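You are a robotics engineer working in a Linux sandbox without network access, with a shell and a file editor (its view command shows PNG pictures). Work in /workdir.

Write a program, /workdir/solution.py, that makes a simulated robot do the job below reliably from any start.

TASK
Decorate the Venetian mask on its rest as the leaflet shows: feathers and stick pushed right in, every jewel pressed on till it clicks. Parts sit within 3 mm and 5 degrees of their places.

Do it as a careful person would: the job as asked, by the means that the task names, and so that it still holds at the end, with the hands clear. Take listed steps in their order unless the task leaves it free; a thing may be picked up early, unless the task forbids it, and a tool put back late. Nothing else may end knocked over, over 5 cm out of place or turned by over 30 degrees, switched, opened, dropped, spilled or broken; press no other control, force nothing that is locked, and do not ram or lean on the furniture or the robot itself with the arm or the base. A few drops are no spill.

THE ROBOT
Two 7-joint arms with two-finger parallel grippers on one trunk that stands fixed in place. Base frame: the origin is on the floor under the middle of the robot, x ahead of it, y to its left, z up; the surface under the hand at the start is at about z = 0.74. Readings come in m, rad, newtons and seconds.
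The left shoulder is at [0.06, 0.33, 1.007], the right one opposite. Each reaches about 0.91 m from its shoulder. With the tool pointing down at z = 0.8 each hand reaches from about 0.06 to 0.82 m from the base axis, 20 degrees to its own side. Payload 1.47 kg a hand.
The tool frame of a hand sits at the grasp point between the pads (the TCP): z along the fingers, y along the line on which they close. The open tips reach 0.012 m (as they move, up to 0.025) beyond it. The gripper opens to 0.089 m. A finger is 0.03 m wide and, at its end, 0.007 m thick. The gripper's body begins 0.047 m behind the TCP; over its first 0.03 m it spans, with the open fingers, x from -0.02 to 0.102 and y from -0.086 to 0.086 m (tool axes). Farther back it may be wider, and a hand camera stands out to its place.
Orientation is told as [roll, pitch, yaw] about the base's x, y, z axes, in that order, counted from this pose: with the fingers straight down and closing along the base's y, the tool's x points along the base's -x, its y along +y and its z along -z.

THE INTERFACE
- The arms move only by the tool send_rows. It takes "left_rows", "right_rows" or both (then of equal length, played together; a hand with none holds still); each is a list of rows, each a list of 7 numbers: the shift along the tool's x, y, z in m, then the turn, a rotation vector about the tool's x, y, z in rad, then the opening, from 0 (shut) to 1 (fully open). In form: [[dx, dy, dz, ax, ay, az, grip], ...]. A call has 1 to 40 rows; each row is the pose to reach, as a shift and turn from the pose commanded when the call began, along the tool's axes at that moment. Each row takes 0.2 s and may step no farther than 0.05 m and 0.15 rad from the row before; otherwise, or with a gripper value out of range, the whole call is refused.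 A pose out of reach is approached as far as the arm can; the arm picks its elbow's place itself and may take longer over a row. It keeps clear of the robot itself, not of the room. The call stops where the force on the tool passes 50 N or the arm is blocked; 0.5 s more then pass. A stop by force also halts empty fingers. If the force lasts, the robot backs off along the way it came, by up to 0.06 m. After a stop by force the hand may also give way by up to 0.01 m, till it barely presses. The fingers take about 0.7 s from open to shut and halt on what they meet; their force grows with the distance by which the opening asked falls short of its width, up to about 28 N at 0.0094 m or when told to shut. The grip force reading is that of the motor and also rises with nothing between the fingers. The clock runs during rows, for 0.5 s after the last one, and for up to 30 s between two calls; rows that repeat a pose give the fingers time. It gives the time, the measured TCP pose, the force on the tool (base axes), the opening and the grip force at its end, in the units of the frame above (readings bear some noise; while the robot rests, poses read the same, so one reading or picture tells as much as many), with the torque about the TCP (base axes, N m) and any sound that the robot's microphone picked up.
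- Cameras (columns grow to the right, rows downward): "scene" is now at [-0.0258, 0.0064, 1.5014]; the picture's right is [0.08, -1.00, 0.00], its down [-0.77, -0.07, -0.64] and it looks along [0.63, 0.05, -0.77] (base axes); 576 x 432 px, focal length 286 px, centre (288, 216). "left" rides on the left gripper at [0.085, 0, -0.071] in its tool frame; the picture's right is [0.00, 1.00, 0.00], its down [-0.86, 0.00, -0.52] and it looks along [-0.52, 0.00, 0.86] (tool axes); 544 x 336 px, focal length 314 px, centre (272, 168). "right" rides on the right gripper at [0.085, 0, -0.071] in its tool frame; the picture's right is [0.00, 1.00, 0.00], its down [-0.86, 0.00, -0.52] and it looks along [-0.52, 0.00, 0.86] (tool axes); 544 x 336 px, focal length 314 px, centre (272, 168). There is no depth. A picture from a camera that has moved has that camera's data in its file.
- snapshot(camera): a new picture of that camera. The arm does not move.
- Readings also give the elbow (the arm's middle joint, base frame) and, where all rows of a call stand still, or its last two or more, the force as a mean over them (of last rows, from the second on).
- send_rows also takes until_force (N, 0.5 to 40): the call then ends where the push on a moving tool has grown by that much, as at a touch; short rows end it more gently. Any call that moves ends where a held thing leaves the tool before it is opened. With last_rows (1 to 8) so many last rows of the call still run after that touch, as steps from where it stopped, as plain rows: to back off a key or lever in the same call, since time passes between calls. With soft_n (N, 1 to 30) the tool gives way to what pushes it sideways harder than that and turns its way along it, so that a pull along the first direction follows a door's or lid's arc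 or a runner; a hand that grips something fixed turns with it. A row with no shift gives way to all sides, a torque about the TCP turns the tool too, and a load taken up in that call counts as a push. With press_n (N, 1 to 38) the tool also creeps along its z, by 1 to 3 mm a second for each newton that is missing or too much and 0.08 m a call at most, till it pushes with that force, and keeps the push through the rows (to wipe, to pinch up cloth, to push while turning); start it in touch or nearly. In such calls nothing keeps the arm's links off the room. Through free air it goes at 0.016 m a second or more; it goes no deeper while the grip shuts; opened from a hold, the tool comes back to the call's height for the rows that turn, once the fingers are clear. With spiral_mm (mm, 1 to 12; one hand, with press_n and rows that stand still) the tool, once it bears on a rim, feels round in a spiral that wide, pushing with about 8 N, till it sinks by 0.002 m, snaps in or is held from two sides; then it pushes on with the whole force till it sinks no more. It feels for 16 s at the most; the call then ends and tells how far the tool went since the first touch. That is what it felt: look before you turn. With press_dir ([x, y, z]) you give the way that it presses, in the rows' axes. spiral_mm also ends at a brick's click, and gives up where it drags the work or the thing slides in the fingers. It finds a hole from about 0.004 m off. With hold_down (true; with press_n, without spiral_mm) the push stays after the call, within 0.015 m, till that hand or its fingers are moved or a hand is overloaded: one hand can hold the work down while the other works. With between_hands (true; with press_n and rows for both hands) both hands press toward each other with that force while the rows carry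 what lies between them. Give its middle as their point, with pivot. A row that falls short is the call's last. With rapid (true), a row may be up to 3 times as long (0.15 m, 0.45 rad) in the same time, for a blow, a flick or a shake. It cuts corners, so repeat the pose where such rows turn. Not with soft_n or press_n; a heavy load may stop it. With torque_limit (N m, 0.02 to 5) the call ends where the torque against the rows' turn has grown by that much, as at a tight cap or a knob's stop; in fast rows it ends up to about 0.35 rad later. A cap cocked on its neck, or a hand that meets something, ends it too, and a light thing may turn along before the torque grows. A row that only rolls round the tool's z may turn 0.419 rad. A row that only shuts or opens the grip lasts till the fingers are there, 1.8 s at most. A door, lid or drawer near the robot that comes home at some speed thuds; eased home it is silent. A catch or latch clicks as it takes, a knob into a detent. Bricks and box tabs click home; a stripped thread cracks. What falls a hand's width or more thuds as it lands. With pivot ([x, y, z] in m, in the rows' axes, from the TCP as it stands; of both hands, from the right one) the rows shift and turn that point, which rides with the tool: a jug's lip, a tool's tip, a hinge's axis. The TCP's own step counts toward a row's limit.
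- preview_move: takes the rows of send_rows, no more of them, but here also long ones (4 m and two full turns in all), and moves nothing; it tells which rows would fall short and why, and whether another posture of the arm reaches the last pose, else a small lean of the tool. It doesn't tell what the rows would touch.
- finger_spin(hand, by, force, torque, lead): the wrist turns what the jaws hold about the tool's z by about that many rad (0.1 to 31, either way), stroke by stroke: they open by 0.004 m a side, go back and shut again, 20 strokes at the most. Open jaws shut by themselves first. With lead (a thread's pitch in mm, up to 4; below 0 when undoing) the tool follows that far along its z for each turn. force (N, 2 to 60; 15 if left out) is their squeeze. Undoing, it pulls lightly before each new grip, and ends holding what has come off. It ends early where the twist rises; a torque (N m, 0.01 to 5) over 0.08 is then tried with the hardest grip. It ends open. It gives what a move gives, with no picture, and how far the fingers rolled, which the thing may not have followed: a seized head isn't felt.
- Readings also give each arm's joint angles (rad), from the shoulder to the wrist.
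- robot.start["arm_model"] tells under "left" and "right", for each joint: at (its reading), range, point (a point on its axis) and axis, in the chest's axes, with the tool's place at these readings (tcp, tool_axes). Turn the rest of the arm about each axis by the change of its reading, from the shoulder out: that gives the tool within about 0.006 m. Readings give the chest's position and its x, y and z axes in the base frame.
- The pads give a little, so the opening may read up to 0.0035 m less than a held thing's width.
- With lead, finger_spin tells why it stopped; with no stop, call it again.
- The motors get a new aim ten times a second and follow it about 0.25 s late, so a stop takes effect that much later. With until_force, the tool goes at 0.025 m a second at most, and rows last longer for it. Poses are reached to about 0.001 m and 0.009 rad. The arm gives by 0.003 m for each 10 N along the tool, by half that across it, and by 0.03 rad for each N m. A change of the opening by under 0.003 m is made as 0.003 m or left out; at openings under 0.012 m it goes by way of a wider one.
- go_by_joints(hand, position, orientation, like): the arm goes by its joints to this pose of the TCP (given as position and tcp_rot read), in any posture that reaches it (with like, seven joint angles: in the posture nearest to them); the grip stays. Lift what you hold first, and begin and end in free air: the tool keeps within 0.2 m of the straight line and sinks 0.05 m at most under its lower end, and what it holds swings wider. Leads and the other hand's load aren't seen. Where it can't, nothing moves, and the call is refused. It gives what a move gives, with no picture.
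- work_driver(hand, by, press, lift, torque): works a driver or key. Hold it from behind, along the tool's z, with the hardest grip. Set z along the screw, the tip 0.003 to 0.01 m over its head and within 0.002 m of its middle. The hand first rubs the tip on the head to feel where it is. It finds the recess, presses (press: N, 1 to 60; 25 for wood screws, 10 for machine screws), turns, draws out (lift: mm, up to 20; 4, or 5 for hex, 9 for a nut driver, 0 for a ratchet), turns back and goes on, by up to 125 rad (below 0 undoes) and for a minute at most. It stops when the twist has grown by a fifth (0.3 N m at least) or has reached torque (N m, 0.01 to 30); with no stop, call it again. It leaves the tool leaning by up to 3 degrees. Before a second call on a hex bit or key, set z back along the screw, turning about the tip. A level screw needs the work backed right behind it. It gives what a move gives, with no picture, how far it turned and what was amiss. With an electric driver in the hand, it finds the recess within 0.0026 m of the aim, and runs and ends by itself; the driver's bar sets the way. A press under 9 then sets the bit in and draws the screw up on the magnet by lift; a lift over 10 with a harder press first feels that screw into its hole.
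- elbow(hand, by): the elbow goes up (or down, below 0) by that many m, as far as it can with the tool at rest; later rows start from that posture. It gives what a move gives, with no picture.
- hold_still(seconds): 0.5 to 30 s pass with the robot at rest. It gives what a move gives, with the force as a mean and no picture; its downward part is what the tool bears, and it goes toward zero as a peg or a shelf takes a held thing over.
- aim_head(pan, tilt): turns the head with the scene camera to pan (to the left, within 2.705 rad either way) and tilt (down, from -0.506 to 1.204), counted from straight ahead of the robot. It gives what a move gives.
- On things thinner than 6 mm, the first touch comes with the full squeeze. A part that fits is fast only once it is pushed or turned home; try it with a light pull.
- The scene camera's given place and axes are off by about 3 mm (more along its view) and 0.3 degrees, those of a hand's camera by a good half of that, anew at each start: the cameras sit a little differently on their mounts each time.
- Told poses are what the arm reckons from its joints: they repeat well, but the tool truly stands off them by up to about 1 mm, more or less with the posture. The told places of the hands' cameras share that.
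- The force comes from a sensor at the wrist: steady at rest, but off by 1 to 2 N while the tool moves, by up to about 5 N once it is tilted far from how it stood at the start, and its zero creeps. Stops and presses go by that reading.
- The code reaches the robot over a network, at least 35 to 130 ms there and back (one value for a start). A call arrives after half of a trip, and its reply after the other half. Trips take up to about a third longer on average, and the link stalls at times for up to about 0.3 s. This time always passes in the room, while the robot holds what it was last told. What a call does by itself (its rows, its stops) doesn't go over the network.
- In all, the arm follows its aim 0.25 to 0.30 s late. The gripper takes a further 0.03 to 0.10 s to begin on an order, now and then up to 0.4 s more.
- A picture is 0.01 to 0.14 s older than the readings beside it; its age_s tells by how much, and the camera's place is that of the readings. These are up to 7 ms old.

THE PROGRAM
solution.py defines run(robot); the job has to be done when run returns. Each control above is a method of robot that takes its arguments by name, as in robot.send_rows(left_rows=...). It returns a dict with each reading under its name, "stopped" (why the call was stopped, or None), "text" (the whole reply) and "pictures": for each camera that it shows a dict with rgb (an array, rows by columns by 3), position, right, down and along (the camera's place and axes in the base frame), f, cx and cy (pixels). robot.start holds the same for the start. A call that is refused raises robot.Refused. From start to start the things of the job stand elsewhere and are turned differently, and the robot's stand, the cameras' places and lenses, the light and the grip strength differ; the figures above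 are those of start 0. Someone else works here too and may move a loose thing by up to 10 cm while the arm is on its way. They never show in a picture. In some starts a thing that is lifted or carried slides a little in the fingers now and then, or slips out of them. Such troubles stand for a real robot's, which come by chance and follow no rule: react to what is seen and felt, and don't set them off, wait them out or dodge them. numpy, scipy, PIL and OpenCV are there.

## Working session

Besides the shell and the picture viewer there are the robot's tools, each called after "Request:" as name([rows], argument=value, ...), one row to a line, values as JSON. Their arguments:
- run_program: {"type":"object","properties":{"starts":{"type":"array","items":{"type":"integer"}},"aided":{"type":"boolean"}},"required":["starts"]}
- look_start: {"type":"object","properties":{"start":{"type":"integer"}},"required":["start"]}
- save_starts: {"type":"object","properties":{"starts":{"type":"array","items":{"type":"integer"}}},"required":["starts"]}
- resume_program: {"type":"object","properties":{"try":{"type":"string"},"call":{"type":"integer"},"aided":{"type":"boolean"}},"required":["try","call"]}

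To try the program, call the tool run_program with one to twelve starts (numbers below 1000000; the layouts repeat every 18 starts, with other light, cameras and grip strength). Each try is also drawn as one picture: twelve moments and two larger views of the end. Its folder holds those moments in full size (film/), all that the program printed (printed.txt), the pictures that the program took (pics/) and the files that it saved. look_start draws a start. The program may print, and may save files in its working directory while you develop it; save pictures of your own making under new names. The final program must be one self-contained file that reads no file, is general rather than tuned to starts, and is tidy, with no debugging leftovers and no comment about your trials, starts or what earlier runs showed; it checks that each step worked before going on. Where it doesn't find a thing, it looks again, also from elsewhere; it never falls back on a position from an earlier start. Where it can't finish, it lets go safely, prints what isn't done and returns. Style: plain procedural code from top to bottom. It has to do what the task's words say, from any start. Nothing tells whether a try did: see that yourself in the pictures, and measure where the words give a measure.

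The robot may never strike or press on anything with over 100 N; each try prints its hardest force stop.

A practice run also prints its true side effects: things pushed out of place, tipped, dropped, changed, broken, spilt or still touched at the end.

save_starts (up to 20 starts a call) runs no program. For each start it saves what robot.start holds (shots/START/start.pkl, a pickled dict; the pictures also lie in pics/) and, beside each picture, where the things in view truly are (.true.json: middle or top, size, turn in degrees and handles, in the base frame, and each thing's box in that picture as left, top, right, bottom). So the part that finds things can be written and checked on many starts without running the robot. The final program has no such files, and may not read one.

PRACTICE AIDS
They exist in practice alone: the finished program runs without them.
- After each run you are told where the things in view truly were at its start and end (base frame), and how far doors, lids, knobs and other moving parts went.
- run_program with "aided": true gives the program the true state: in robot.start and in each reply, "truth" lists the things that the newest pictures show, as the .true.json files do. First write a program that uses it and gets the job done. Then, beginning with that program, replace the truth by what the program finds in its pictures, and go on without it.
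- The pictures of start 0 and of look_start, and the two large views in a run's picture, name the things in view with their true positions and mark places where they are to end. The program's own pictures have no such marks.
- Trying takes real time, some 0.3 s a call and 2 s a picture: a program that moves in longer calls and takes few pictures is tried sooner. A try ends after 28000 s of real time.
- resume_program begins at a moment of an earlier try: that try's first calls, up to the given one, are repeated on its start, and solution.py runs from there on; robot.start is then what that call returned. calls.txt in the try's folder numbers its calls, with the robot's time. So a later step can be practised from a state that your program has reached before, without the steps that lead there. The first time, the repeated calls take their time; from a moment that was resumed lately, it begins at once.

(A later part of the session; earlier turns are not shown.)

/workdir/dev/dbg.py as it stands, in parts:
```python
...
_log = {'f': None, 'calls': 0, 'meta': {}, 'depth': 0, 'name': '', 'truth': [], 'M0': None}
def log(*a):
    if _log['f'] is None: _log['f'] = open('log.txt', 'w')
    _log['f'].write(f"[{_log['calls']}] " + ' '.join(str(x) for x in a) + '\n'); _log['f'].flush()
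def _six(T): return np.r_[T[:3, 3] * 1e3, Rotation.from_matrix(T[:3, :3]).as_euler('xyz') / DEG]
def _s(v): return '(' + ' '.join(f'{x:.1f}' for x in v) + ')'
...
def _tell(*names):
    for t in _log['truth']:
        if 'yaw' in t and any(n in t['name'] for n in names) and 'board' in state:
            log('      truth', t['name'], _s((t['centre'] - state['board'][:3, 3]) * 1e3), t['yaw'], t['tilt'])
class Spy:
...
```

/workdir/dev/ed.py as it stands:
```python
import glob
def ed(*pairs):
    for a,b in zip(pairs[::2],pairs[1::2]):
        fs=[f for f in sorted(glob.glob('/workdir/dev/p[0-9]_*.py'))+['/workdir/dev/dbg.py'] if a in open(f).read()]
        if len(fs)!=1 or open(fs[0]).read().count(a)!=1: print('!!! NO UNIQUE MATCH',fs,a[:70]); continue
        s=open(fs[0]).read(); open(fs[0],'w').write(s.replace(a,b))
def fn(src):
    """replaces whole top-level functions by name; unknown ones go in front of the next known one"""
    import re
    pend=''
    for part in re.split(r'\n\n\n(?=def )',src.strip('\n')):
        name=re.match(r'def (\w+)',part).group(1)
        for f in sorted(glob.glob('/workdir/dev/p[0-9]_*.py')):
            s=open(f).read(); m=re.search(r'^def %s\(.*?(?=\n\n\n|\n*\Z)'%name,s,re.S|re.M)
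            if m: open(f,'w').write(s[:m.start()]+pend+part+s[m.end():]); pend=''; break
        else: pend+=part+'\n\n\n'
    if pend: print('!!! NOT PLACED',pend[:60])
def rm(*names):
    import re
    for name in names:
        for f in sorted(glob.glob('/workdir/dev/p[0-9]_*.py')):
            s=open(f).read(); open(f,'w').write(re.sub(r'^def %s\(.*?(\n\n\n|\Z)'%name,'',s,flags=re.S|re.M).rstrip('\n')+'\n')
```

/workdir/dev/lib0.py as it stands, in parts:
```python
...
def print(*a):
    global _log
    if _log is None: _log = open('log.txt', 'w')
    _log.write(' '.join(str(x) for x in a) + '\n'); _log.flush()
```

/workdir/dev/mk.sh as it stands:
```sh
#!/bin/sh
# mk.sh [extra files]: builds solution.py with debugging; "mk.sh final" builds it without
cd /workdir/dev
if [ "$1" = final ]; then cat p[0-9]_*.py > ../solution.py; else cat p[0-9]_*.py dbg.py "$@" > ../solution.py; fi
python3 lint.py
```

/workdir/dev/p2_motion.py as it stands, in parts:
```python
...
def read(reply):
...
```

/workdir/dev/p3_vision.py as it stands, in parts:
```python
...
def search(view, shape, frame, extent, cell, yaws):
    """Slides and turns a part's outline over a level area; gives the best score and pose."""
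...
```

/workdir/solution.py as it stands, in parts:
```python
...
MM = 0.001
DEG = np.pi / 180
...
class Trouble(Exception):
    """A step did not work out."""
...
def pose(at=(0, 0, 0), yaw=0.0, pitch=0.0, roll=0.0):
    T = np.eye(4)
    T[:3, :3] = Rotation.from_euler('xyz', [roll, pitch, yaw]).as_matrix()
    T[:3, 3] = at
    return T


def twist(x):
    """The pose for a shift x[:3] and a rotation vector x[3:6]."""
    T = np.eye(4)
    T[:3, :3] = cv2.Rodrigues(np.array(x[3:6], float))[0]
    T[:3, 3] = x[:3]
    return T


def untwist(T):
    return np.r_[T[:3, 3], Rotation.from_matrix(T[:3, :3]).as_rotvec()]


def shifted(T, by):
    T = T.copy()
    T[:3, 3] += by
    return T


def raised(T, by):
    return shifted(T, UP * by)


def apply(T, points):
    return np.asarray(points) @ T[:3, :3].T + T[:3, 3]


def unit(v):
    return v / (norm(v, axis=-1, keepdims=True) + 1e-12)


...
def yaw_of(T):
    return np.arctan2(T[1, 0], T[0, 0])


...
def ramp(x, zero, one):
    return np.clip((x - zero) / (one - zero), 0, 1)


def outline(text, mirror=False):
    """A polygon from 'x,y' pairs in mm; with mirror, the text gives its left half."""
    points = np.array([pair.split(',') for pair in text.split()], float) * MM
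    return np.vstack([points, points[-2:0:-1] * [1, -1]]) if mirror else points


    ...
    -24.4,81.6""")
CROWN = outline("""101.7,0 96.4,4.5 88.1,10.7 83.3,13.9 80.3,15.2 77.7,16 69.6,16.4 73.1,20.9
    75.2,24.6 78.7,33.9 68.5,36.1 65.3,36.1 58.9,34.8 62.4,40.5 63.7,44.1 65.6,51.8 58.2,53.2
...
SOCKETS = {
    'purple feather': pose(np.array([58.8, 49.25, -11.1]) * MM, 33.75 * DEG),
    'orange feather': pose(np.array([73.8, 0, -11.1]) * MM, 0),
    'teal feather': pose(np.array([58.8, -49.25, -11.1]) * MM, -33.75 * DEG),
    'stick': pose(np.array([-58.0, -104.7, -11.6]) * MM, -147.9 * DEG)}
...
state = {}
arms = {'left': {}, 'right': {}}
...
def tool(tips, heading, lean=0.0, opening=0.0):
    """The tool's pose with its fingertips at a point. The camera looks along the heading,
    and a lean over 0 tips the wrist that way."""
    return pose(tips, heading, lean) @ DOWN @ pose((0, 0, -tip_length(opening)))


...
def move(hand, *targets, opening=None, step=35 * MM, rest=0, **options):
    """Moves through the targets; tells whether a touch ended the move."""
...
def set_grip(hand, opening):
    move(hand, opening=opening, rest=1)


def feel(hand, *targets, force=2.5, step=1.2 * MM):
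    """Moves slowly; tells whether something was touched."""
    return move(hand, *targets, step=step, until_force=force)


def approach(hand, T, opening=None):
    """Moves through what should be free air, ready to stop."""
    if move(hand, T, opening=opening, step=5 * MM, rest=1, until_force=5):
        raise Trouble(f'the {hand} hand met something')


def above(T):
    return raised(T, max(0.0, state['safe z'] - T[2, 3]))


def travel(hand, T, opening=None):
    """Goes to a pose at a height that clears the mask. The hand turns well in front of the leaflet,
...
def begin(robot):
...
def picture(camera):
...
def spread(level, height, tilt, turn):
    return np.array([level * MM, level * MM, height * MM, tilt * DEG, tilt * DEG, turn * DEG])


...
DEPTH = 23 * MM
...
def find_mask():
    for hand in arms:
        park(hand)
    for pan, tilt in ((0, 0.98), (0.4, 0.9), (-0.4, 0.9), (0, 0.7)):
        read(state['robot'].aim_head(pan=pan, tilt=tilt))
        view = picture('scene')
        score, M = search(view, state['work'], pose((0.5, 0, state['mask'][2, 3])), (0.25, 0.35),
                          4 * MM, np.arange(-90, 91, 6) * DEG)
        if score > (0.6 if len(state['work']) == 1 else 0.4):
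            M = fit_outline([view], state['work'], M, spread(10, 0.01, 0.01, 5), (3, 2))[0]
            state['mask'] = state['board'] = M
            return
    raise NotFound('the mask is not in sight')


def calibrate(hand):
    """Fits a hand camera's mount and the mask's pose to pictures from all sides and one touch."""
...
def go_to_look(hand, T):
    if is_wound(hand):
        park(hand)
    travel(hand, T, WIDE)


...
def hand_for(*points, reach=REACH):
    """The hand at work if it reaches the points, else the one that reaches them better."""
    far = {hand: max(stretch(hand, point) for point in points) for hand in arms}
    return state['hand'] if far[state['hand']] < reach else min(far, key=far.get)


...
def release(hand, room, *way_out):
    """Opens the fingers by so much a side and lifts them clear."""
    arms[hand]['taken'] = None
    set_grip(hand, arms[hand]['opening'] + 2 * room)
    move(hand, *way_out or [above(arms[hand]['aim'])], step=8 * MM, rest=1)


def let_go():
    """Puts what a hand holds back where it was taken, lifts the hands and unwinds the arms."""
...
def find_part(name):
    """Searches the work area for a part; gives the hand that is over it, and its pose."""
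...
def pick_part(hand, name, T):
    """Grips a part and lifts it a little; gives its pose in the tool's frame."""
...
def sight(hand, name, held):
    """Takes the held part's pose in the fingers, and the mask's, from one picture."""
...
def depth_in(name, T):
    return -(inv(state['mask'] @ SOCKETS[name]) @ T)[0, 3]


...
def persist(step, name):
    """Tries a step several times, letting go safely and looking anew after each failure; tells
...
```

```bash
cd /workdir/dev; cat > c88.py <<'E'
import glob,re,numpy as np
out=[]
for f in sorted(glob.glob('/workdir/runs/0[23]*/log.txt')):
    run=f.split('/')[3]
    if run[:3]<'025': continue
    L=open(f).read().split('\n'); cal=0; P=[]; name=''
    for i,l in enumerate(L):
        cal+='CAL' in l
        m=re.search(r'STEP (.*) t ',l)
        if m: name=m.group(1)
        m=re.search(r'^\[(\d+)\]\s+fit work 1 (\S+) \((.*)\)',l)
        if m and cal>=2 and float(m.group(2))>0.6:
            v=np.array(m.group(3).split(),float); P.append((np.hypot(*v[:2]),abs(v[5]),float(m.group(2)),int(m.group(1)),name,v))
    if not P: continue
    d=np.array([p[0] for p in P]); j=np.array([np.hypot(*(a[5]-b[5])[:2]) for a,b in zip(P,P[1:])]+[0])
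    k=d.argmax(); print(run,len(P),'max',d.max().round(1),P[k][3],P[k][4],P[k][2],'n>2.5',(d>2.5).sum(),'jump',j.max().round(1),'yaw',max(p[1] for p in P),'minshare',min(p[2] for p in P))
E
python3 c88.py; ls ../runs/039_start227 | head -5; ls ../runs/034_start163 | head -3;  ls ../runs/025_start94 | head -3
```

```text
025_start100 55 max 1.8 297 right frill 0.81 n>2.5 0 jump 1.4 yaw 0.8 minshare 0.78
025_start102 42 max 1.3 58 purple feather 0.95 n>2.5 0 jump 1.0 yaw 0.6 minshare 0.74
025_start103 42 max 1.3 265 upper middle 0.9 n>2.5 0 jump 1.5 yaw 0.7 minshare 0.75
025_start104 39 max 1.7 470 right cheek 0.83 n>2.5 0 jump 1.5 yaw 0.8 minshare 0.77
025_start106 39 max 1.9 59 purple feather 0.94 n>2.5 0 jump 1.6 yaw 1.1 minshare 0.66
025_start107 41 max 1.3 205 right frill 0.76 n>2.5 0 jump 1.1 yaw 1.0 minshare 0.74
025_start91 44 max 1.5 562 teal feather 0.9 n>2.5 0 jump 1.3 yaw 0.8 minshare 0.79
025_start94 39 max 1.5 498 right cheek 0.91 n>2.5 0 jump 1.3 yaw 0.9 minshare 0.78
025_start95 41 max 1.5 443 left outer brow 0.8 n>2.5 0 jump 1.0 yaw 0.5 minshare 0.73
025_start96 38 max 1.3 186 left frill 0.87 n>2.5 0 jump 1.3 yaw 1.1 minshare 0.75
025_start97 40 max 1.5 543 stick 0.98 n>2.5 0 jump 1.7 yaw 1.0 minshare 0.78
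025_start99 46 max 2.0 783 stick 0.9 n>2.5 0 jump 1.6 yaw 1.0 minshare 0.72
026_start15 6 max 1.3 98 stick 0.94 n>2.5 0 jump 0.8 yaw 0.3 minshare 0.81
026_start2 6 max 1.1 96 stick 0.93 n>2.5 0 jump 1.0 yaw 0.3 minshare 0.78
027_start109 104 max 2.4 1141 orange feather 0.71 n>2.5 0 jump 4.4 yaw 0.7 minshare 0.7
027_start110 42 max 1.6 755 right cheek 0.93 n>2.5 0 jump 2.3 yaw 0.9 minshare 0.77
027_start111 42 max 2.8 242 crown 0.85 n>2.5 1 jump 3.2 yaw 0.8 minshare 0.75
027_start112 44 max 1.3 891 teal feather 0.9 n>2.5 0 jump 1.5 yaw 0.8 minshare 0.72
027_start116 41 max 1.7 214 stick 0.84 n>2.5 0 jump 1.3 yaw 0.5 minshare 0.8
027_start117 40 max 1.6 300 left frill 0.83 n>2.5 0 jump 1.5 yaw 0.8 minshare 0.71
027_start118 40 max 2.0 189 stick 0.84 n>2.5 0 jump 1.7 yaw 0.6 minshare 0.71
027_start119 34 max 1.7 471 right crown 0.83 n>2.5 0 jump 1.0 yaw 0.6 minshare 0.82
027_start120 42 max 1.1 341 upper middle 0.79 n>2.5 0 jump 1.5 yaw 0.6 minshare 0.76
027_start123 41 max 1.6 473 upper middle 0.89 n>2.5 0 jump 1.5 yaw 0.5 minshare 0.61
027_start125 40 max 2.1 724 stick 1.0 n>2.5 0 jump 1.4 yaw 0.8 minshare 0.72
027_start126 39 max 1.7 758 stick 0.91 n>2.5 0 jump 1.5 yaw 0.7 minshare 0.66
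028_start127 22 max 1.3 183 left brow 0.95 n>2.5 0 jump 0.9 yaw 0.4 minshare 0.84
028_start128 21 max 1.6 89 teal feather 0.9 n>2.5 0 jump 1.1 yaw 0.5 minshare 0.77
028_start129 20 max 1.2 71 orange feather 0.92 n>2.5 0 jump 1.1 yaw 0.4 minshare 0.73
028_start130 19 max 1.4 295 right frill 0.69 n>2.5 0 jump 1.2 yaw 0.4 minshare 0.69
028_start131 21 max 1.1 108 stick 0.82 n>2.5 0 jump 1.5 yaw 0.4 minshare 0.75
028_start135 20 max 1.3 70 orange feather 0.91 n>2.5 0 jump 0.9 yaw 0.4 minshare 0.78
028_start136 21 max 1.2 115 stick 0.95 n>2.5 0 jump 0.9 yaw 0.5 minshare 0.79
028_start138 21 max 0.7 76 orange feather 0.98 n>2.5 0 jump 0.8 yaw 0.4 minshare 0.79
030_start162 40 max 1.4 188 left brow 0.95 n>2.5 0 jump 1.6 yaw 0.9 minshare 0.71
030_start166 52 max 1.4 143 stick 0.83 n>2.5 0 jump 1.6 yaw 1.0 minshare 0.61
030_start167 41 max 1.2 228 left frill 0.8 n>2.5 0 jump 1.1 yaw 0.7 minshare 0.73
030_start168 38 max 1.3 182 left brow 0.87 n>2.5 0 jump 1.4 yaw 1.0 minshare 0.75
030_start169 38 max 2.1 709 stick 1.0 n>2.5 0 jump 2.4 yaw 0.8 minshare 0.71
030_start172 38 max 1.3 112 orange feather 0.98 n>2.5 0 jump 1.5 yaw 0.7 minshare 0.61
031_start163 38 max 1.3 583 left crown 0.84 n>2.5 0 jump 1.1 yaw 0.6 minshare 0.78
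031_start175 50 max 4.3 623 purple feather 0.83 n>2.5 3 jump 8.5 yaw 1.2 minshare 0.64
031_start176 39 max 1.6 788 stick 0.97 n>2.5 0 jump 1.4 yaw 0.6 minshare 0.77
031_start178 41 max 1.7 235 left frill 0.84 n>2.5 0 jump 1.7 yaw 0.8 minshare 0.7
031_start186 41 max 1.5 251 right frill 0.87 n>2.5 0 jump 1.5 yaw 1.1 minshare 0.71
032_start163 38 max 2.4 515 purple feather 0.96 n>2.5 0 jump 1.8 yaw 0.5 minshare 0.8
032_start169 39 max 1.2 215 left brow 0.92 n>2.5 0 jump 1.2 yaw 0.6 minshare 0.73
032_start176 43 max 1.4 638 right cheek 0.89 n>2.5 0 jump 1.5 yaw 0.7 minshare 0.63
032_start178 35 max 1.9 1185 purple feather 0.73 n>2.5 0 jump 1.1 yaw 0.6 minshare 0.63
034_start163 40 max 1.4 147 teal feather 0.9 n>2.5 0 jump 1.4 yaw 0.7 minshare 0.78
034_start164 41 max 1.7 816 purple feather 0.98 n>2.5 0 jump 1.6 yaw 0.5 minshare 0.81
034_start165 43 max 2.3 249 left frill 0.83 n>2.5 0 jump 1.8 yaw 0.8 minshare 0.61
034_start177 39 max 1.5 601 purple feather 0.89 n>2.5 0 jump 1.1 yaw 0.6 minshare 0.75
034_start178 42 max 1.6 512 right inner brow 0.82 n>2.5 0 jump 1.9 yaw 1.0 minshare 0.67
039_start208 39 max 1.2 475 purple feather 0.74 n>2.5 0 jump 1.4 yaw 0.4 minshare 0.68
039_start219 44 max 2.2 185 left frill 0.83 n>2.5 0 jump 2.0 yaw 0.5 minshare 0.74
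039_start227 45 max 1.7 582 stick 0.91 n>2.5 0 jump 2.2 yaw 1.0 minshare 0.77
039_start237 42 max 1.6 110 stick 0.82 n>2.5 0 jump 1.7 yaw 0.7 minshare 0.7
039_start245 45 max 1.6 550 teal feather 0.9 n>2.5 0 jump 0.9 yaw 0.4 minshare 0.77
039_start263 42 max 1.4 529 stick 0.98 n>2.5 0 jump 1.2 yaw 0.6 minshare 0.78
calls.txt
film
film.png
log.txt
meta.pk
calls.txt
film.png
log.txt
calls.txt
film.png
log.txt
```

```bash
cd /workdir/dev; mkdir -p bak15; cp p[0-9]_*.py bak15/
cat > e19.py <<'E'
from ed import *
ed("""            M = fit_outline([view], state['work'], M, spread(10, 0.01, 0.01, 5), (3, 2))[0]
            state['mask'] = state['board'] = M
            return
""","""            return fit_outline([view], state['work'], M, spread(10, 0.01, 0.01, 5), (3, 2))[0]
""")
fn('''
def seat_mask():
    """Makes sure that the mask lies down on its rest, whose two bosses fill its eyes. If it rides
    on them, two fingertips slide it back till it drops."""
    hand, seat = hand_for(state['mask'][:3, 3], reach=0), state['board']
    fingers = tool((-12 * MM, 0, 0), np.pi, 0, 40 * MM)
    for _ in range(6):
        go_to_look(hand, state['mask'] @ tool((0, 0, 90 * MM), np.pi))
        M, share = fit_outline([picture(hand)], state['work'], state['mask'], spread(6, 3, 3, 2),
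                               (16, 8, 4, 2, 2))
        if share < 0.6:
            raise Trouble('the mask is not where it was')
        state['mask'] = pose((*M[:2, 3], seat[2, 3]), yaw_of(M))
        if apply(M, EYE_MIDDLES)[:, 2].max() < seat[2, 3] + 1.7 * MM:
            state['board'] = state['mask']
            return
        start = state['mask'] @ fingers
        approach(hand, raised(start, 18 * MM), 40 * MM)
        feel(hand, start)
        way = untwist(inv(start) @ seat @ fingers)
        way[:3] = unit(way[:3]) * min(norm(way[:3]) + 3 * MM, 12 * MM)
        move(hand, rest=4, press_n=4)
        move(hand, arms[hand]['aim'] @ twist(way), step=0.5 * MM, rest=2, press_n=4)
    raise Trouble('the mask does not go back on its rest')


def prepare():
    """Finds the mask. The first time, it also makes both hands agree on where it is."""
    state['mask'] = find_mask()
    if state['calibrated']:
        seat_mask()
    else:
        state['board'] = state['mask']
        by_left, by_right = calibrate('left'), calibrate('right')
        yaw = (yaw_of(by_left) + yaw_of(by_right)) / 2
        state['mask'] = state['board'] = pose(by_right[:3, 3], yaw)
        gap, left = (by_right - by_left)[:3, 3], arms['left']
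        left['offset'] = left['offset'] + gap
        left['at'], left['aim'] = shifted(left['at'], gap), shifted(left['aim'], gap)
    state.update({'calibrated': True, 'mask known': True})


def follow_mask(view):
    """Brings the mask's pose up to date. It has some play on its rest, and so have the flat parts
    on their pegs. If it has gone farther, it is off its seat or the board has been moved."""
    for play, reaches in ((1, (4, 2, 2)), (6, (16, 8, 4, 2)), (1, (8, 6))):
        loose = spread(play, 0.01, 0.01, play / 3)
        M, share = fit_outline([view], state['work'], state['mask'], loose, reaches)
        if share > 0.6:
            break
    if share <= 0.6 or norm((M - state['board'])[:3, 3]) > 3 * MM:
        state['mask known'] = False
        raise Trouble('the mask is not where it was')
    state['mask'] = M
''')
ed("""CROWN = outline(""","""EYE_MIDDLES = np.array([(-27, 55, 0), (-27, -55, 0)]) * MM
CROWN = outline(""")
E
python3 e19.py; grep -n "follow_mask" p*.py; cat x8.py | head -20
cat > x9.py <<'E'

_rng = np.random.default_rng(5)
def _truth(*n):
    picture('scene'); _tell(*n)
def jam_test(name):
    hand, T = find_part(name)
    held = pick_part(hand, name, T)
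    def way_in(depth, nudge=(0, 0)):
        tip = pose((-depth, nudge[1], nudge[0]), 0, -7 * DEG * ramp(depth, 9 * MM, -3 * MM))
        return state['mask'] @ SOCKETS[name] @ tip @ inv(held)
    def reached(): return depth_in(name, arms[hand]['at'] @ held)
    travel(hand, raised(way_in(-3 * MM), 15 * MM))
    for dz in (0, 0.7, 1.4, 2.1, 0, -0.7, -1.4):
        nudge = (dz * MM, 0)
        seen = sight(hand, name, held)
        approach(hand, way_in(-3 * MM, nudge))
        touched = feel(hand, way_in(9 * MM, nudge), way_in(DEPTH + 9 * MM, nudge), force=3)
        log('JAM', name, dz, touched, round(reached() * 1e3, 1), 'seen', _s(_six(inv(held) @ seen)))
        picture(hand); _tell(name, 'card mask')
        if dz == -1.4 and reached() > 19 * MM: break
        move(hand, way_in(min(9 * MM, reached()), nudge), way_in(-4 * MM, nudge), raised(way_in(-3 * MM), 15 * MM), step=4 * MM, rest=1)
    else:
        raise Trouble('jam test ended outside')
    release(hand, 5 * MM)
def unseat(dx, dy, dyaw, z=8, width=4):
    hand = hand_for(state['mask'][:3, 3], reach=0)
    G = state['mask'] @ tool((18.8 * MM, 0, z * MM), np.pi, 0, width * MM)
    go_to_look(hand, above(G)); approach(hand, raised(G, 12 * MM), (width + 10) * MM); feel(hand, G); set_grip(hand, 0)
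    at = arms[hand]['aim']
    up = raised(at, 7 * MM); far = pose(up[:3, 3] + np.array([dx, dy, 0]) * MM, dyaw * DEG) @ pose(-up[:3, 3]) @ up
    feel(hand, up, far, force=6); feel(hand, raised(far, -5 * MM), force=2)
    set_grip(hand, (width + 10) * MM); move(hand, above(arms[hand]['aim']), step=8 * MM)
def trial(*a, **k):
    log('UNSEAT', a)
    try:
        unseat(*a, **k)
    except Trouble as t: log('unseat trouble', t)
    for _ in range(2):
        try:
            let_go(); prepare(); log('SEATED'); break
        except Trouble as t: log('seat trouble', t)
    _tell('card mask', 'feather', 'stick')
_fo = fit_outline
def fit_outline(v, sh, T, sp, *a):
    r = _fo(v, sh, T, sp, *a)
    if sh is state['work'] and sp[2] > 2 * MM and len(v) == 1: log('   EYES', _s((apply(r[0], EYE_MIDDLES)[:, 2] - state['board'][2, 3]) * 1e3)); _tell('card mask')
    return r
def rnd():
    a = _rng.uniform(0, 2 * np.pi); r = _rng.uniform(3, 9); return round(r * np.cos(a), 1), round(r * np.sin(a), 1), round(_rng.normal() * 1.5, 1)
def run(robot):
    global _rng
    try:
        begin(Spy(robot)); _rng = np.random.default_rng(int(robot.start['left_position'][0] * 1e5) + int(robot.start['pictures']['scene']['rgb'].sum()))
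        prepare(); prepare(); state.update({'bad grips': [], 'searches': 0, 'attempt': 0})
        trial(*rnd())
        for name in SOCKETS:
            _log['name'] = name
            if name != 'stick':
                try: jam_test(name)
                except Trouble as t: log('jam trouble', t); state['overviews'].clear(); persist(insert_rod, name)
                else: state['done'].append(name)
            else: persist(insert_rod, name)
        for _ in range(3): trial(*rnd())
    except Exception:
        log(_tb.format_exc()); raise
    finally:
        _pk.dump(_log['meta'], open('meta.pk', 'wb'))
E
./mk.sh x9.py
```

```text
p5_find.py:96:def follow_mask(view):
p6_parts.py:193:    follow_mask(view)
p6_parts.py:211:    follow_mask(view)
p7_jewels.py:290:        follow_mask(picture(hand))

# reports where force stops and joint moves happen
_getattr = Spy.__getattr__
def _ga(s, n):
    g = _getattr(s, n)
    def h(**k):
        if n == 'go_by_joints': log('    JFROM', _s(arms[k['hand']]['at'][:3, 3] * 1e3))
        r = g(**k)
        if 'stops so far' in r.get('text', '') and not _log.get('stop seen'):
            _log['stop seen'] = True
            log('FORCE STOP', n, k.get('until_force'), [f.name for f in _tb.extract_stack()[-7:-1]], r['text'])
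            _print('FORCE STOP at call', _log['calls'], n, k.get('until_force'))
        return r
    return h
Spy.__getattr__ = _ga
_run2 = _run
def _run(robot):
    _run2(robot)
    overview((0, 0, 150)); overview((-40, 60, 110)); overview((-40, -60, 110))
1912 lines
```

Request:
run_program(starts=[318,335,337,340,343,346], aided=true)

```text
start 318: the program ran to its end; ended at 646 s after 321 calls; force stops 0; side effects: none; picture: runs/047_start318/film.png
truly, at the start (base frame, m): lilac crown middle [0.613, 0.31, 0.761], turned -90.0 degrees; pink petal middle [0.616, 0.178, 0.761], turned -90.0 degrees; left yellow brow middle [0.494, 0.315, 0.761], turned -90.0 degrees; left pink frill middle [0.516, 0.185, 0.761], turned -90.0 degrees; right yellow brow middle [0.478, -0.355, 0.761], turned -90.0 degrees; right pink frill middle [0.476, -0.225, 0.761], turned -90.0 degrees; purple feather middle [0.656, -0.298, 0.765], turned 180.0 degrees; orange feather middle [0.602, -0.355, 0.765], turned 180.0 degrees; teal feather middle [0.548, -0.298, 0.765], turned 180.0 degrees; gold stick middle [0.383, -0.331, 0.765], turned -180.0 degrees; red jewel middle [0.391, 0.003, 0.758], turned 121.0 degrees; white pearl stud middle [0.35, -0.191, 0.758], turned -32.0 degrees; green jewel middle [0.391, 0.09, 0.757], turned -14.0 degrees; green jewel middle [0.31, 0.071, 0.746], turned 167.0 degrees; blue jewel middle [0.413, 0.132, 0.757], turned -90.0 degrees; blue jewel middle [0.323, 0.116, 0.746], turned -177.0 degrees
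truly, at the end (base frame, m): lilac crown middle [0.612, 0.31, 0.761], turned -90.0 degrees; pink petal middle [0.616, 0.178, 0.761], turned -90.0 degrees; left yellow brow middle [0.494, 0.315, 0.761], turned -90.0 degrees; left pink frill middle [0.516, 0.185, 0.761], turned -90.0 degrees; right yellow brow middle [0.478, -0.355, 0.761], turned -90.0 degrees; right pink frill middle [0.475, -0.225, 0.761], turned -90.0 degrees; purple feather middle [0.636, 0.062, 0.761], turned -57.0 degrees; orange feather middle [0.657, -0.022, 0.763], turned -93.0 degrees; teal feather middle [0.631, -0.099, 0.763], turned -123.0 degrees; gold stick middle [0.422, -0.155, 0.762], turned 124.0 degrees; red jewel middle [0.391, 0.003, 0.758], turned 121.0 degrees; green jewel middle [0.391, 0.09, 0.757], turned -14.0 degrees; green jewel middle [0.31, 0.071, 0.746], turned 167.0 degrees; blue jewel middle [0.413, 0.132, 0.757], turned -90.0 degrees; blue jewel middle [0.407, 0.164, 0.757], turned -57.0 degrees; blue jewel middle [0.367, 0.161, 0.757], turned -52.0 degrees

start 335: the program ran to its end; ended at 729 s after 365 calls; force stops 0; side effects: none; picture: runs/047_start335/film.png
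truly, at the start (base frame, m): lilac crown middle [0.613, 0.26, 0.761], turned -90.0 degrees; pink petal middle [0.616, 0.128, 0.761], turned -90.0 degrees; left yellow brow middle [0.494, 0.265, 0.761], turned -90.0 degrees; left pink frill middle [0.516, 0.135, 0.761], turned -90.0 degrees; right yellow brow middle [0.478, -0.405, 0.761], turned -90.0 degrees; right pink frill middle [0.476, -0.275, 0.761], turned -90.0 degrees; purple feather middle [0.656, -0.348, 0.765], turned -180.0 degrees; orange feather middle [0.602, -0.405, 0.765], turned -180.0 degrees; teal feather middle [0.548, -0.348, 0.765], turned -180.0 degrees; gold stick middle [0.383, -0.381, 0.765], turned -180.0 degrees; red jewel middle [0.418, -0.042, 0.758], turned 56.0 degrees; white pearl stud middle [0.383, -0.069, 0.758], turned 19.0 degrees; green jewel middle [0.413, 0.037, 0.757], turned -90.0 degrees; green jewel middle [0.325, 0.061, 0.746], turned 132.0 degrees; blue jewel middle [0.413, 0.082, 0.757], turned -90.0 degrees; blue jewel middle [0.368, 0.082, 0.757], turned -90.0 degrees
truly, at the end (base frame, m): lilac crown middle [0.612, 0.26, 0.761], turned -90.0 degrees; pink petal middle [0.616, 0.128, 0.761], turned -90.0 degrees; left yellow brow middle [0.494, 0.265, 0.761], turned -90.0 degrees; left pink frill middle [0.516, 0.135, 0.761], turned -90.0 degrees; right yellow brow middle [0.478, -0.405, 0.761], turned -90.0 degrees; right pink frill middle [0.476, -0.275, 0.761], turned -90.0 degrees; purple feather middle [0.643, 0.014, 0.757], turned -58.0 degrees; orange feather middle [0.659, -0.072, 0.762], turned -91.0 degrees; teal feather middle [0.63, -0.15, 0.763], turned -124.0 degrees; gold stick middle [0.421, -0.204, 0.762], turned 121.0 degrees; red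 jewel middle [0.418, -0.042, 0.758], turned 56.0 degrees; white pearl stud middle [0.383, -0.069, 0.758], turned 19.0 degrees; green jewel middle [0.413, 0.037, 0.757], turned -90.0 degrees; blue jewel middle [0.413, 0.082, 0.757], turned -90.0 degrees; blue jewel middle [0.444, 0.148, 0.757], turned -33.0 degrees; card mask middle [0.527, -0.071, 0.774], turned -90.0 degrees

start 337: the program ran to its end; ended at 1004 s after 483 calls; force stops 0; side effects: none; picture: runs/047_start337/film.png
truly, at the start (base frame, m): lilac crown middle [0.563, 0.41, 0.761], turned -90.0 degrees; pink petal middle [0.566, 0.278, 0.761], turned -90.0 degrees; left yellow brow middle [0.444, 0.415, 0.761], turned -90.0 degrees; left pink frill middle [0.466, 0.285, 0.761], turned -90.0 degrees; right yellow brow middle [0.428, -0.255, 0.761], turned -90.0 degrees; right pink frill middle [0.426, -0.125, 0.761], turned -90.0 degrees; purple feather middle [0.606, -0.198, 0.765], turned -180.0 degrees; orange feather middle [0.552, -0.255, 0.765], turned -180.0 degrees; teal feather middle [0.498, -0.198, 0.765], turned -180.0 degrees; gold stick middle [0.333, -0.231, 0.765], turned -180.0 degrees; red jewel middle [0.363, 0.142, 0.758], turned -90.0 degrees; white pearl stud middle [0.289, 0.072, 0.758], turned -118.0 degrees; green jewel middle [0.363, 0.187, 0.757], turned -90.0 degrees; green jewel middle [0.296, 0.193, 0.757], turned -68.0 degrees; blue jewel middle [0.363, 0.232, 0.757], turned -90.0 degrees; blue jewel middle [0.399, 0.295, 0.757], turned 70.0 degrees
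truly, at the end (base frame, m): lilac crown middle [0.562, 0.41, 0.761], turned -90.0 degrees; pink petal middle [0.566, 0.278, 0.761], turned -90.0 degrees; left yellow brow middle [0.444, 0.415, 0.761], turned -90.0 degrees; left pink frill middle [0.465, 0.285, 0.761], turned -90.0 degrees; right yellow brow middle [0.428, -0.255, 0.761], turned -90.0 degrees; right pink frill middle [0.426, -0.125, 0.761], turned -90.0 degrees; purple feather middle [0.607, 0.163, 0.753], turned -64.0 degrees; orange feather middle [0.616, 0.078, 0.756], turned -92.0 degrees; teal feather middle [0.585, 0.001, 0.762], turned -122.0 degrees; gold stick middle [0.371, -0.057, 0.762], turned 124.0 degrees; red jewel middle [0.363, 0.142, 0.758], turned -90.0 degrees; white pearl stud middle [0.289, 0.072, 0.758], turned -118.0 degrees; green jewel middle [0.363, 0.187, 0.757], turned -90.0 degrees; green jewel middle [0.296, 0.193, 0.757], turned -68.0 degrees; blue jewel middle [0.363, 0.232, 0.757], turned -90.0 degrees; blue jewel middle [0.399, 0.295, 0.757], turned 70.0 degrees
truly, parts that move: brown carton left bottom flap turns from 90 (shut) to 0 (open) degrees: 0 at the start, 0 to 0 on the way, 0 at the end; brown carton front bottom flap turns from 90 (shut) to 0 (open) degrees: 0 at the start, 0 to 0 on the way, 0 at the end; brown carton left wall turns from 90 (shut) to 0 (open) degrees: 2 at the start, 2 to 2 on the way, 2 at the end

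start 340: the program ran to its end; ended at 646 s after 339 calls; force stops 0; side effects: none; picture: runs/047_start340/film.png
truly, at the start (base frame, m): lilac crown middle [0.513, 0.26, 0.761], turned -90.0 degrees; pink petal middle [0.516, 0.128, 0.761], turned -90.0 degrees; left yellow brow middle [0.394, 0.265, 0.761], turned -90.0 degrees; left pink frill middle [0.416, 0.135, 0.761], turned -90.0 degrees; right yellow brow middle [0.378, -0.405, 0.761], turned -90.0 degrees; right pink frill middle [0.376, -0.275, 0.761], turned -90.0 degrees; purple feather middle [0.556, -0.348, 0.765], turned -180.0 degrees; orange feather middle [0.502, -0.405, 0.765], turned -180.0 degrees; teal feather middle [0.448, -0.348, 0.765], turned -180.0 degrees; gold stick middle [0.283, -0.381, 0.765], turned -180.0 degrees; card mask middle [0.427, -0.07, 0.774], turned -90.0 degrees; mask work board middle [0.408, -0.07, 0.758], turned -90.0 degrees; mask leaflet middle [0.73, -0.121, 0.873], turned -89.0 degrees
truly, at the end (base frame, m): lilac crown middle [0.512, 0.26, 0.761], turned -90.0 degrees; pink petal middle [0.516, 0.128, 0.761], turned -90.0 degrees; left yellow brow middle [0.394, 0.265, 0.761], turned -90.0 degrees; left pink frill middle [0.416, 0.135, 0.761], turned -90.0 degrees; right yellow brow middle [0.378, -0.405, 0.761], turned -90.0 degrees; right pink frill middle [0.376, -0.275, 0.761], turned -90.0 degrees; purple feather middle [0.539, 0.011, 0.76], turned -60.0 degrees; orange feather middle [0.556, -0.07, 0.763], turned -91.0 degrees; teal feather middle [0.531, -0.148, 0.763], turned -124.0 degrees; gold stick middle [0.321, -0.203, 0.762], turned 122.0 degrees; red jewel middle [0.313, -0.008, 0.758], turned -90.0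 degrees; white pearl stud middle [0.274, -0.172, 0.758], turned 149.0 degrees; green jewel middle [0.313, 0.037, 0.757], turned -90.0 degrees; green jewel middle [0.22, 0.024, 0.746], turned 142.0 degrees; blue jewel middle [0.313, 0.082, 0.757], turned -90.0 degrees; blue jewel middle [0.304, 0.143, 0.757], turned 160.0 degrees

start 343: the program ran to its end; ended at 736 s after 372 calls; force stops 0; side effects: none; picture: runs/047_start343/film.png
truly, at the start (base frame, m): lilac crown middle [0.513, 0.26, 0.761], turned -90.0 degrees; pink petal middle [0.516, 0.128, 0.761], turned -90.0 degrees; left yellow brow middle [0.394, 0.265, 0.761], turned -90.0 degrees; left pink frill middle [0.416, 0.135, 0.761], turned -90.0 degrees; right yellow brow middle [0.378, -0.405, 0.761], turned -90.0 degrees; right pink frill middle [0.376, -0.275, 0.761], turned -90.0 degrees; purple feather middle [0.556, -0.348, 0.765], turned -180.0 degrees; orange feather middle [0.502, -0.405, 0.765], turned -180.0 degrees; teal feather middle [0.448, -0.348, 0.765], turned -180.0 degrees; gold stick middle [0.283, -0.381, 0.765], turned -180.0 degrees; card mask middle [0.427, -0.07, 0.774], turned -90.0 degrees; mask work board middle [0.408, -0.07, 0.758], turned -90.0 degrees; mask leaflet middle [0.794, 0.026, 0.873], turned -102.0 degrees
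truly, at the end (base frame, m): lilac crown middle [0.513, 0.26, 0.761], turned -90.0 degrees; pink petal middle [0.516, 0.128, 0.761], turned -90.0 degrees; left yellow brow middle [0.394, 0.265, 0.761], turned -90.0 degrees; left pink frill middle [0.415, 0.135, 0.761], turned -90.0 degrees; right pink frill middle [0.376, -0.275, 0.761], turned -90.0 degrees; purple feather middle [0.536, 0.013, 0.761], turned -56.0 degrees; teal feather middle [0.532, -0.149, 0.763], turned -123.0 degrees; gold stick middle [0.321, -0.204, 0.762], turned 121.0 degrees; red jewel middle [0.313, -0.008, 0.758], turned -90.0 degrees; white pearl stud middle [0.281, -0.112, 0.758], turned -178.0 degrees; green jewel middle [0.313, 0.037, 0.757], turned -90.0 degrees; green jewel middle [0.215, 0.021, 0.746], turned 153.0 degrees; blue jewel middle [0.313, 0.082, 0.757], turned -90.0 degrees; blue jewel middle [0.313, 0.127, 0.757], turned -90.0 degrees; blue jewel middle [0.268, 0.127, 0.757], turned -90.0 degrees; teal jewel middle [0.302, 0.165, 0.757], turned 163.0 degrees

start 346: the program ran to its end; ended at 800 s after 402 calls; force stops 0; side effects: none; picture: runs/047_start346/film.png
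truly, at the start (base frame, m): lilac crown middle [0.563, 0.41, 0.761], turned -90.0 degrees; pink petal middle [0.566, 0.278, 0.761], turned -90.0 degrees; left yellow brow middle [0.444, 0.415, 0.761], turned -90.0 degrees; left pink frill middle [0.466, 0.285, 0.761], turned -90.0 degrees; right yellow brow middle [0.428, -0.255, 0.761], turned -90.0 degrees; right pink frill middle [0.426, -0.125, 0.761], turned -90.0 degrees; purple feather middle [0.606, -0.198, 0.765], turned -180.0 degrees; orange feather middle [0.552, -0.255, 0.765], turned -180.0 degrees; teal feather middle [0.498, -0.198, 0.765], turned -180.0 degrees; gold stick middle [0.333, -0.231, 0.765], turned -180.0 degrees; red jewel middle [0.363, 0.142, 0.758], turned -90.0 degrees; green jewel middle [0.363, 0.187, 0.757], turned -90.0 degrees; blue jewel middle [0.353, 0.219, 0.757], turned 131.0 degrees; card mask middle [0.477, 0.08, 0.774], turned -90.0 degrees; mask work board middle [0.458, 0.08, 0.758], turned -90.0 degrees
truly, at the end (base frame, m): lilac crown middle [0.562, 0.41, 0.761], turned -90.0 degrees; pink petal middle [0.566, 0.278, 0.761], turned -90.0 degrees; left yellow brow middle [0.444, 0.415, 0.761], turned -90.0 degrees; left pink frill middle [0.465, 0.285, 0.761], turned -90.0 degrees; right yellow brow middle [0.428, -0.255, 0.761], turned -90.0 degrees; right pink frill middle [0.426, -0.125, 0.761], turned -90.0 degrees; purple feather middle [0.606, 0.163, 0.753], turned -65.0 degrees; orange feather middle [0.618, 0.08, 0.754], turned -90.0 degrees; teal feather middle [0.581, 0.002, 0.763], turned -123.0 degrees; gold stick middle [0.37, -0.054, 0.762], turned 121.0 degrees; red jewel middle [0.363, 0.142, 0.758], turned -90.0 degrees; white pearl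 stud middle [0.275, -0.031, 0.747], turned 51.0 degrees; green jewel middle [0.363, 0.187, 0.757], turned -90.0 degrees; green jewel middle [0.276, 0.196, 0.746], turned 145.0 degrees; blue jewel middle [0.353, 0.286, 0.757], turned 77.0 degrees; blue jewel middle [0.318, 0.277, 0.757], turned -90.0 degrees
truly, parts that move: brown carton left wall turns from 90 (shut) to 0 (open) degrees: 2 at the start, 2 to 2 on the way, 2 at the end; brown carton left bottom flap turns from 90 (shut) to 0 (open) degrees: 0 at the start, 0 to 0 on the way, 0 at the end; brown carton front bottom flap turns from 90 (shut) to 0 (open) degrees: 0 at the start, 0 to 0 on the way, 0 at the end
stick: it slipped out of the fingers
stick: it had to be laid straight first
```

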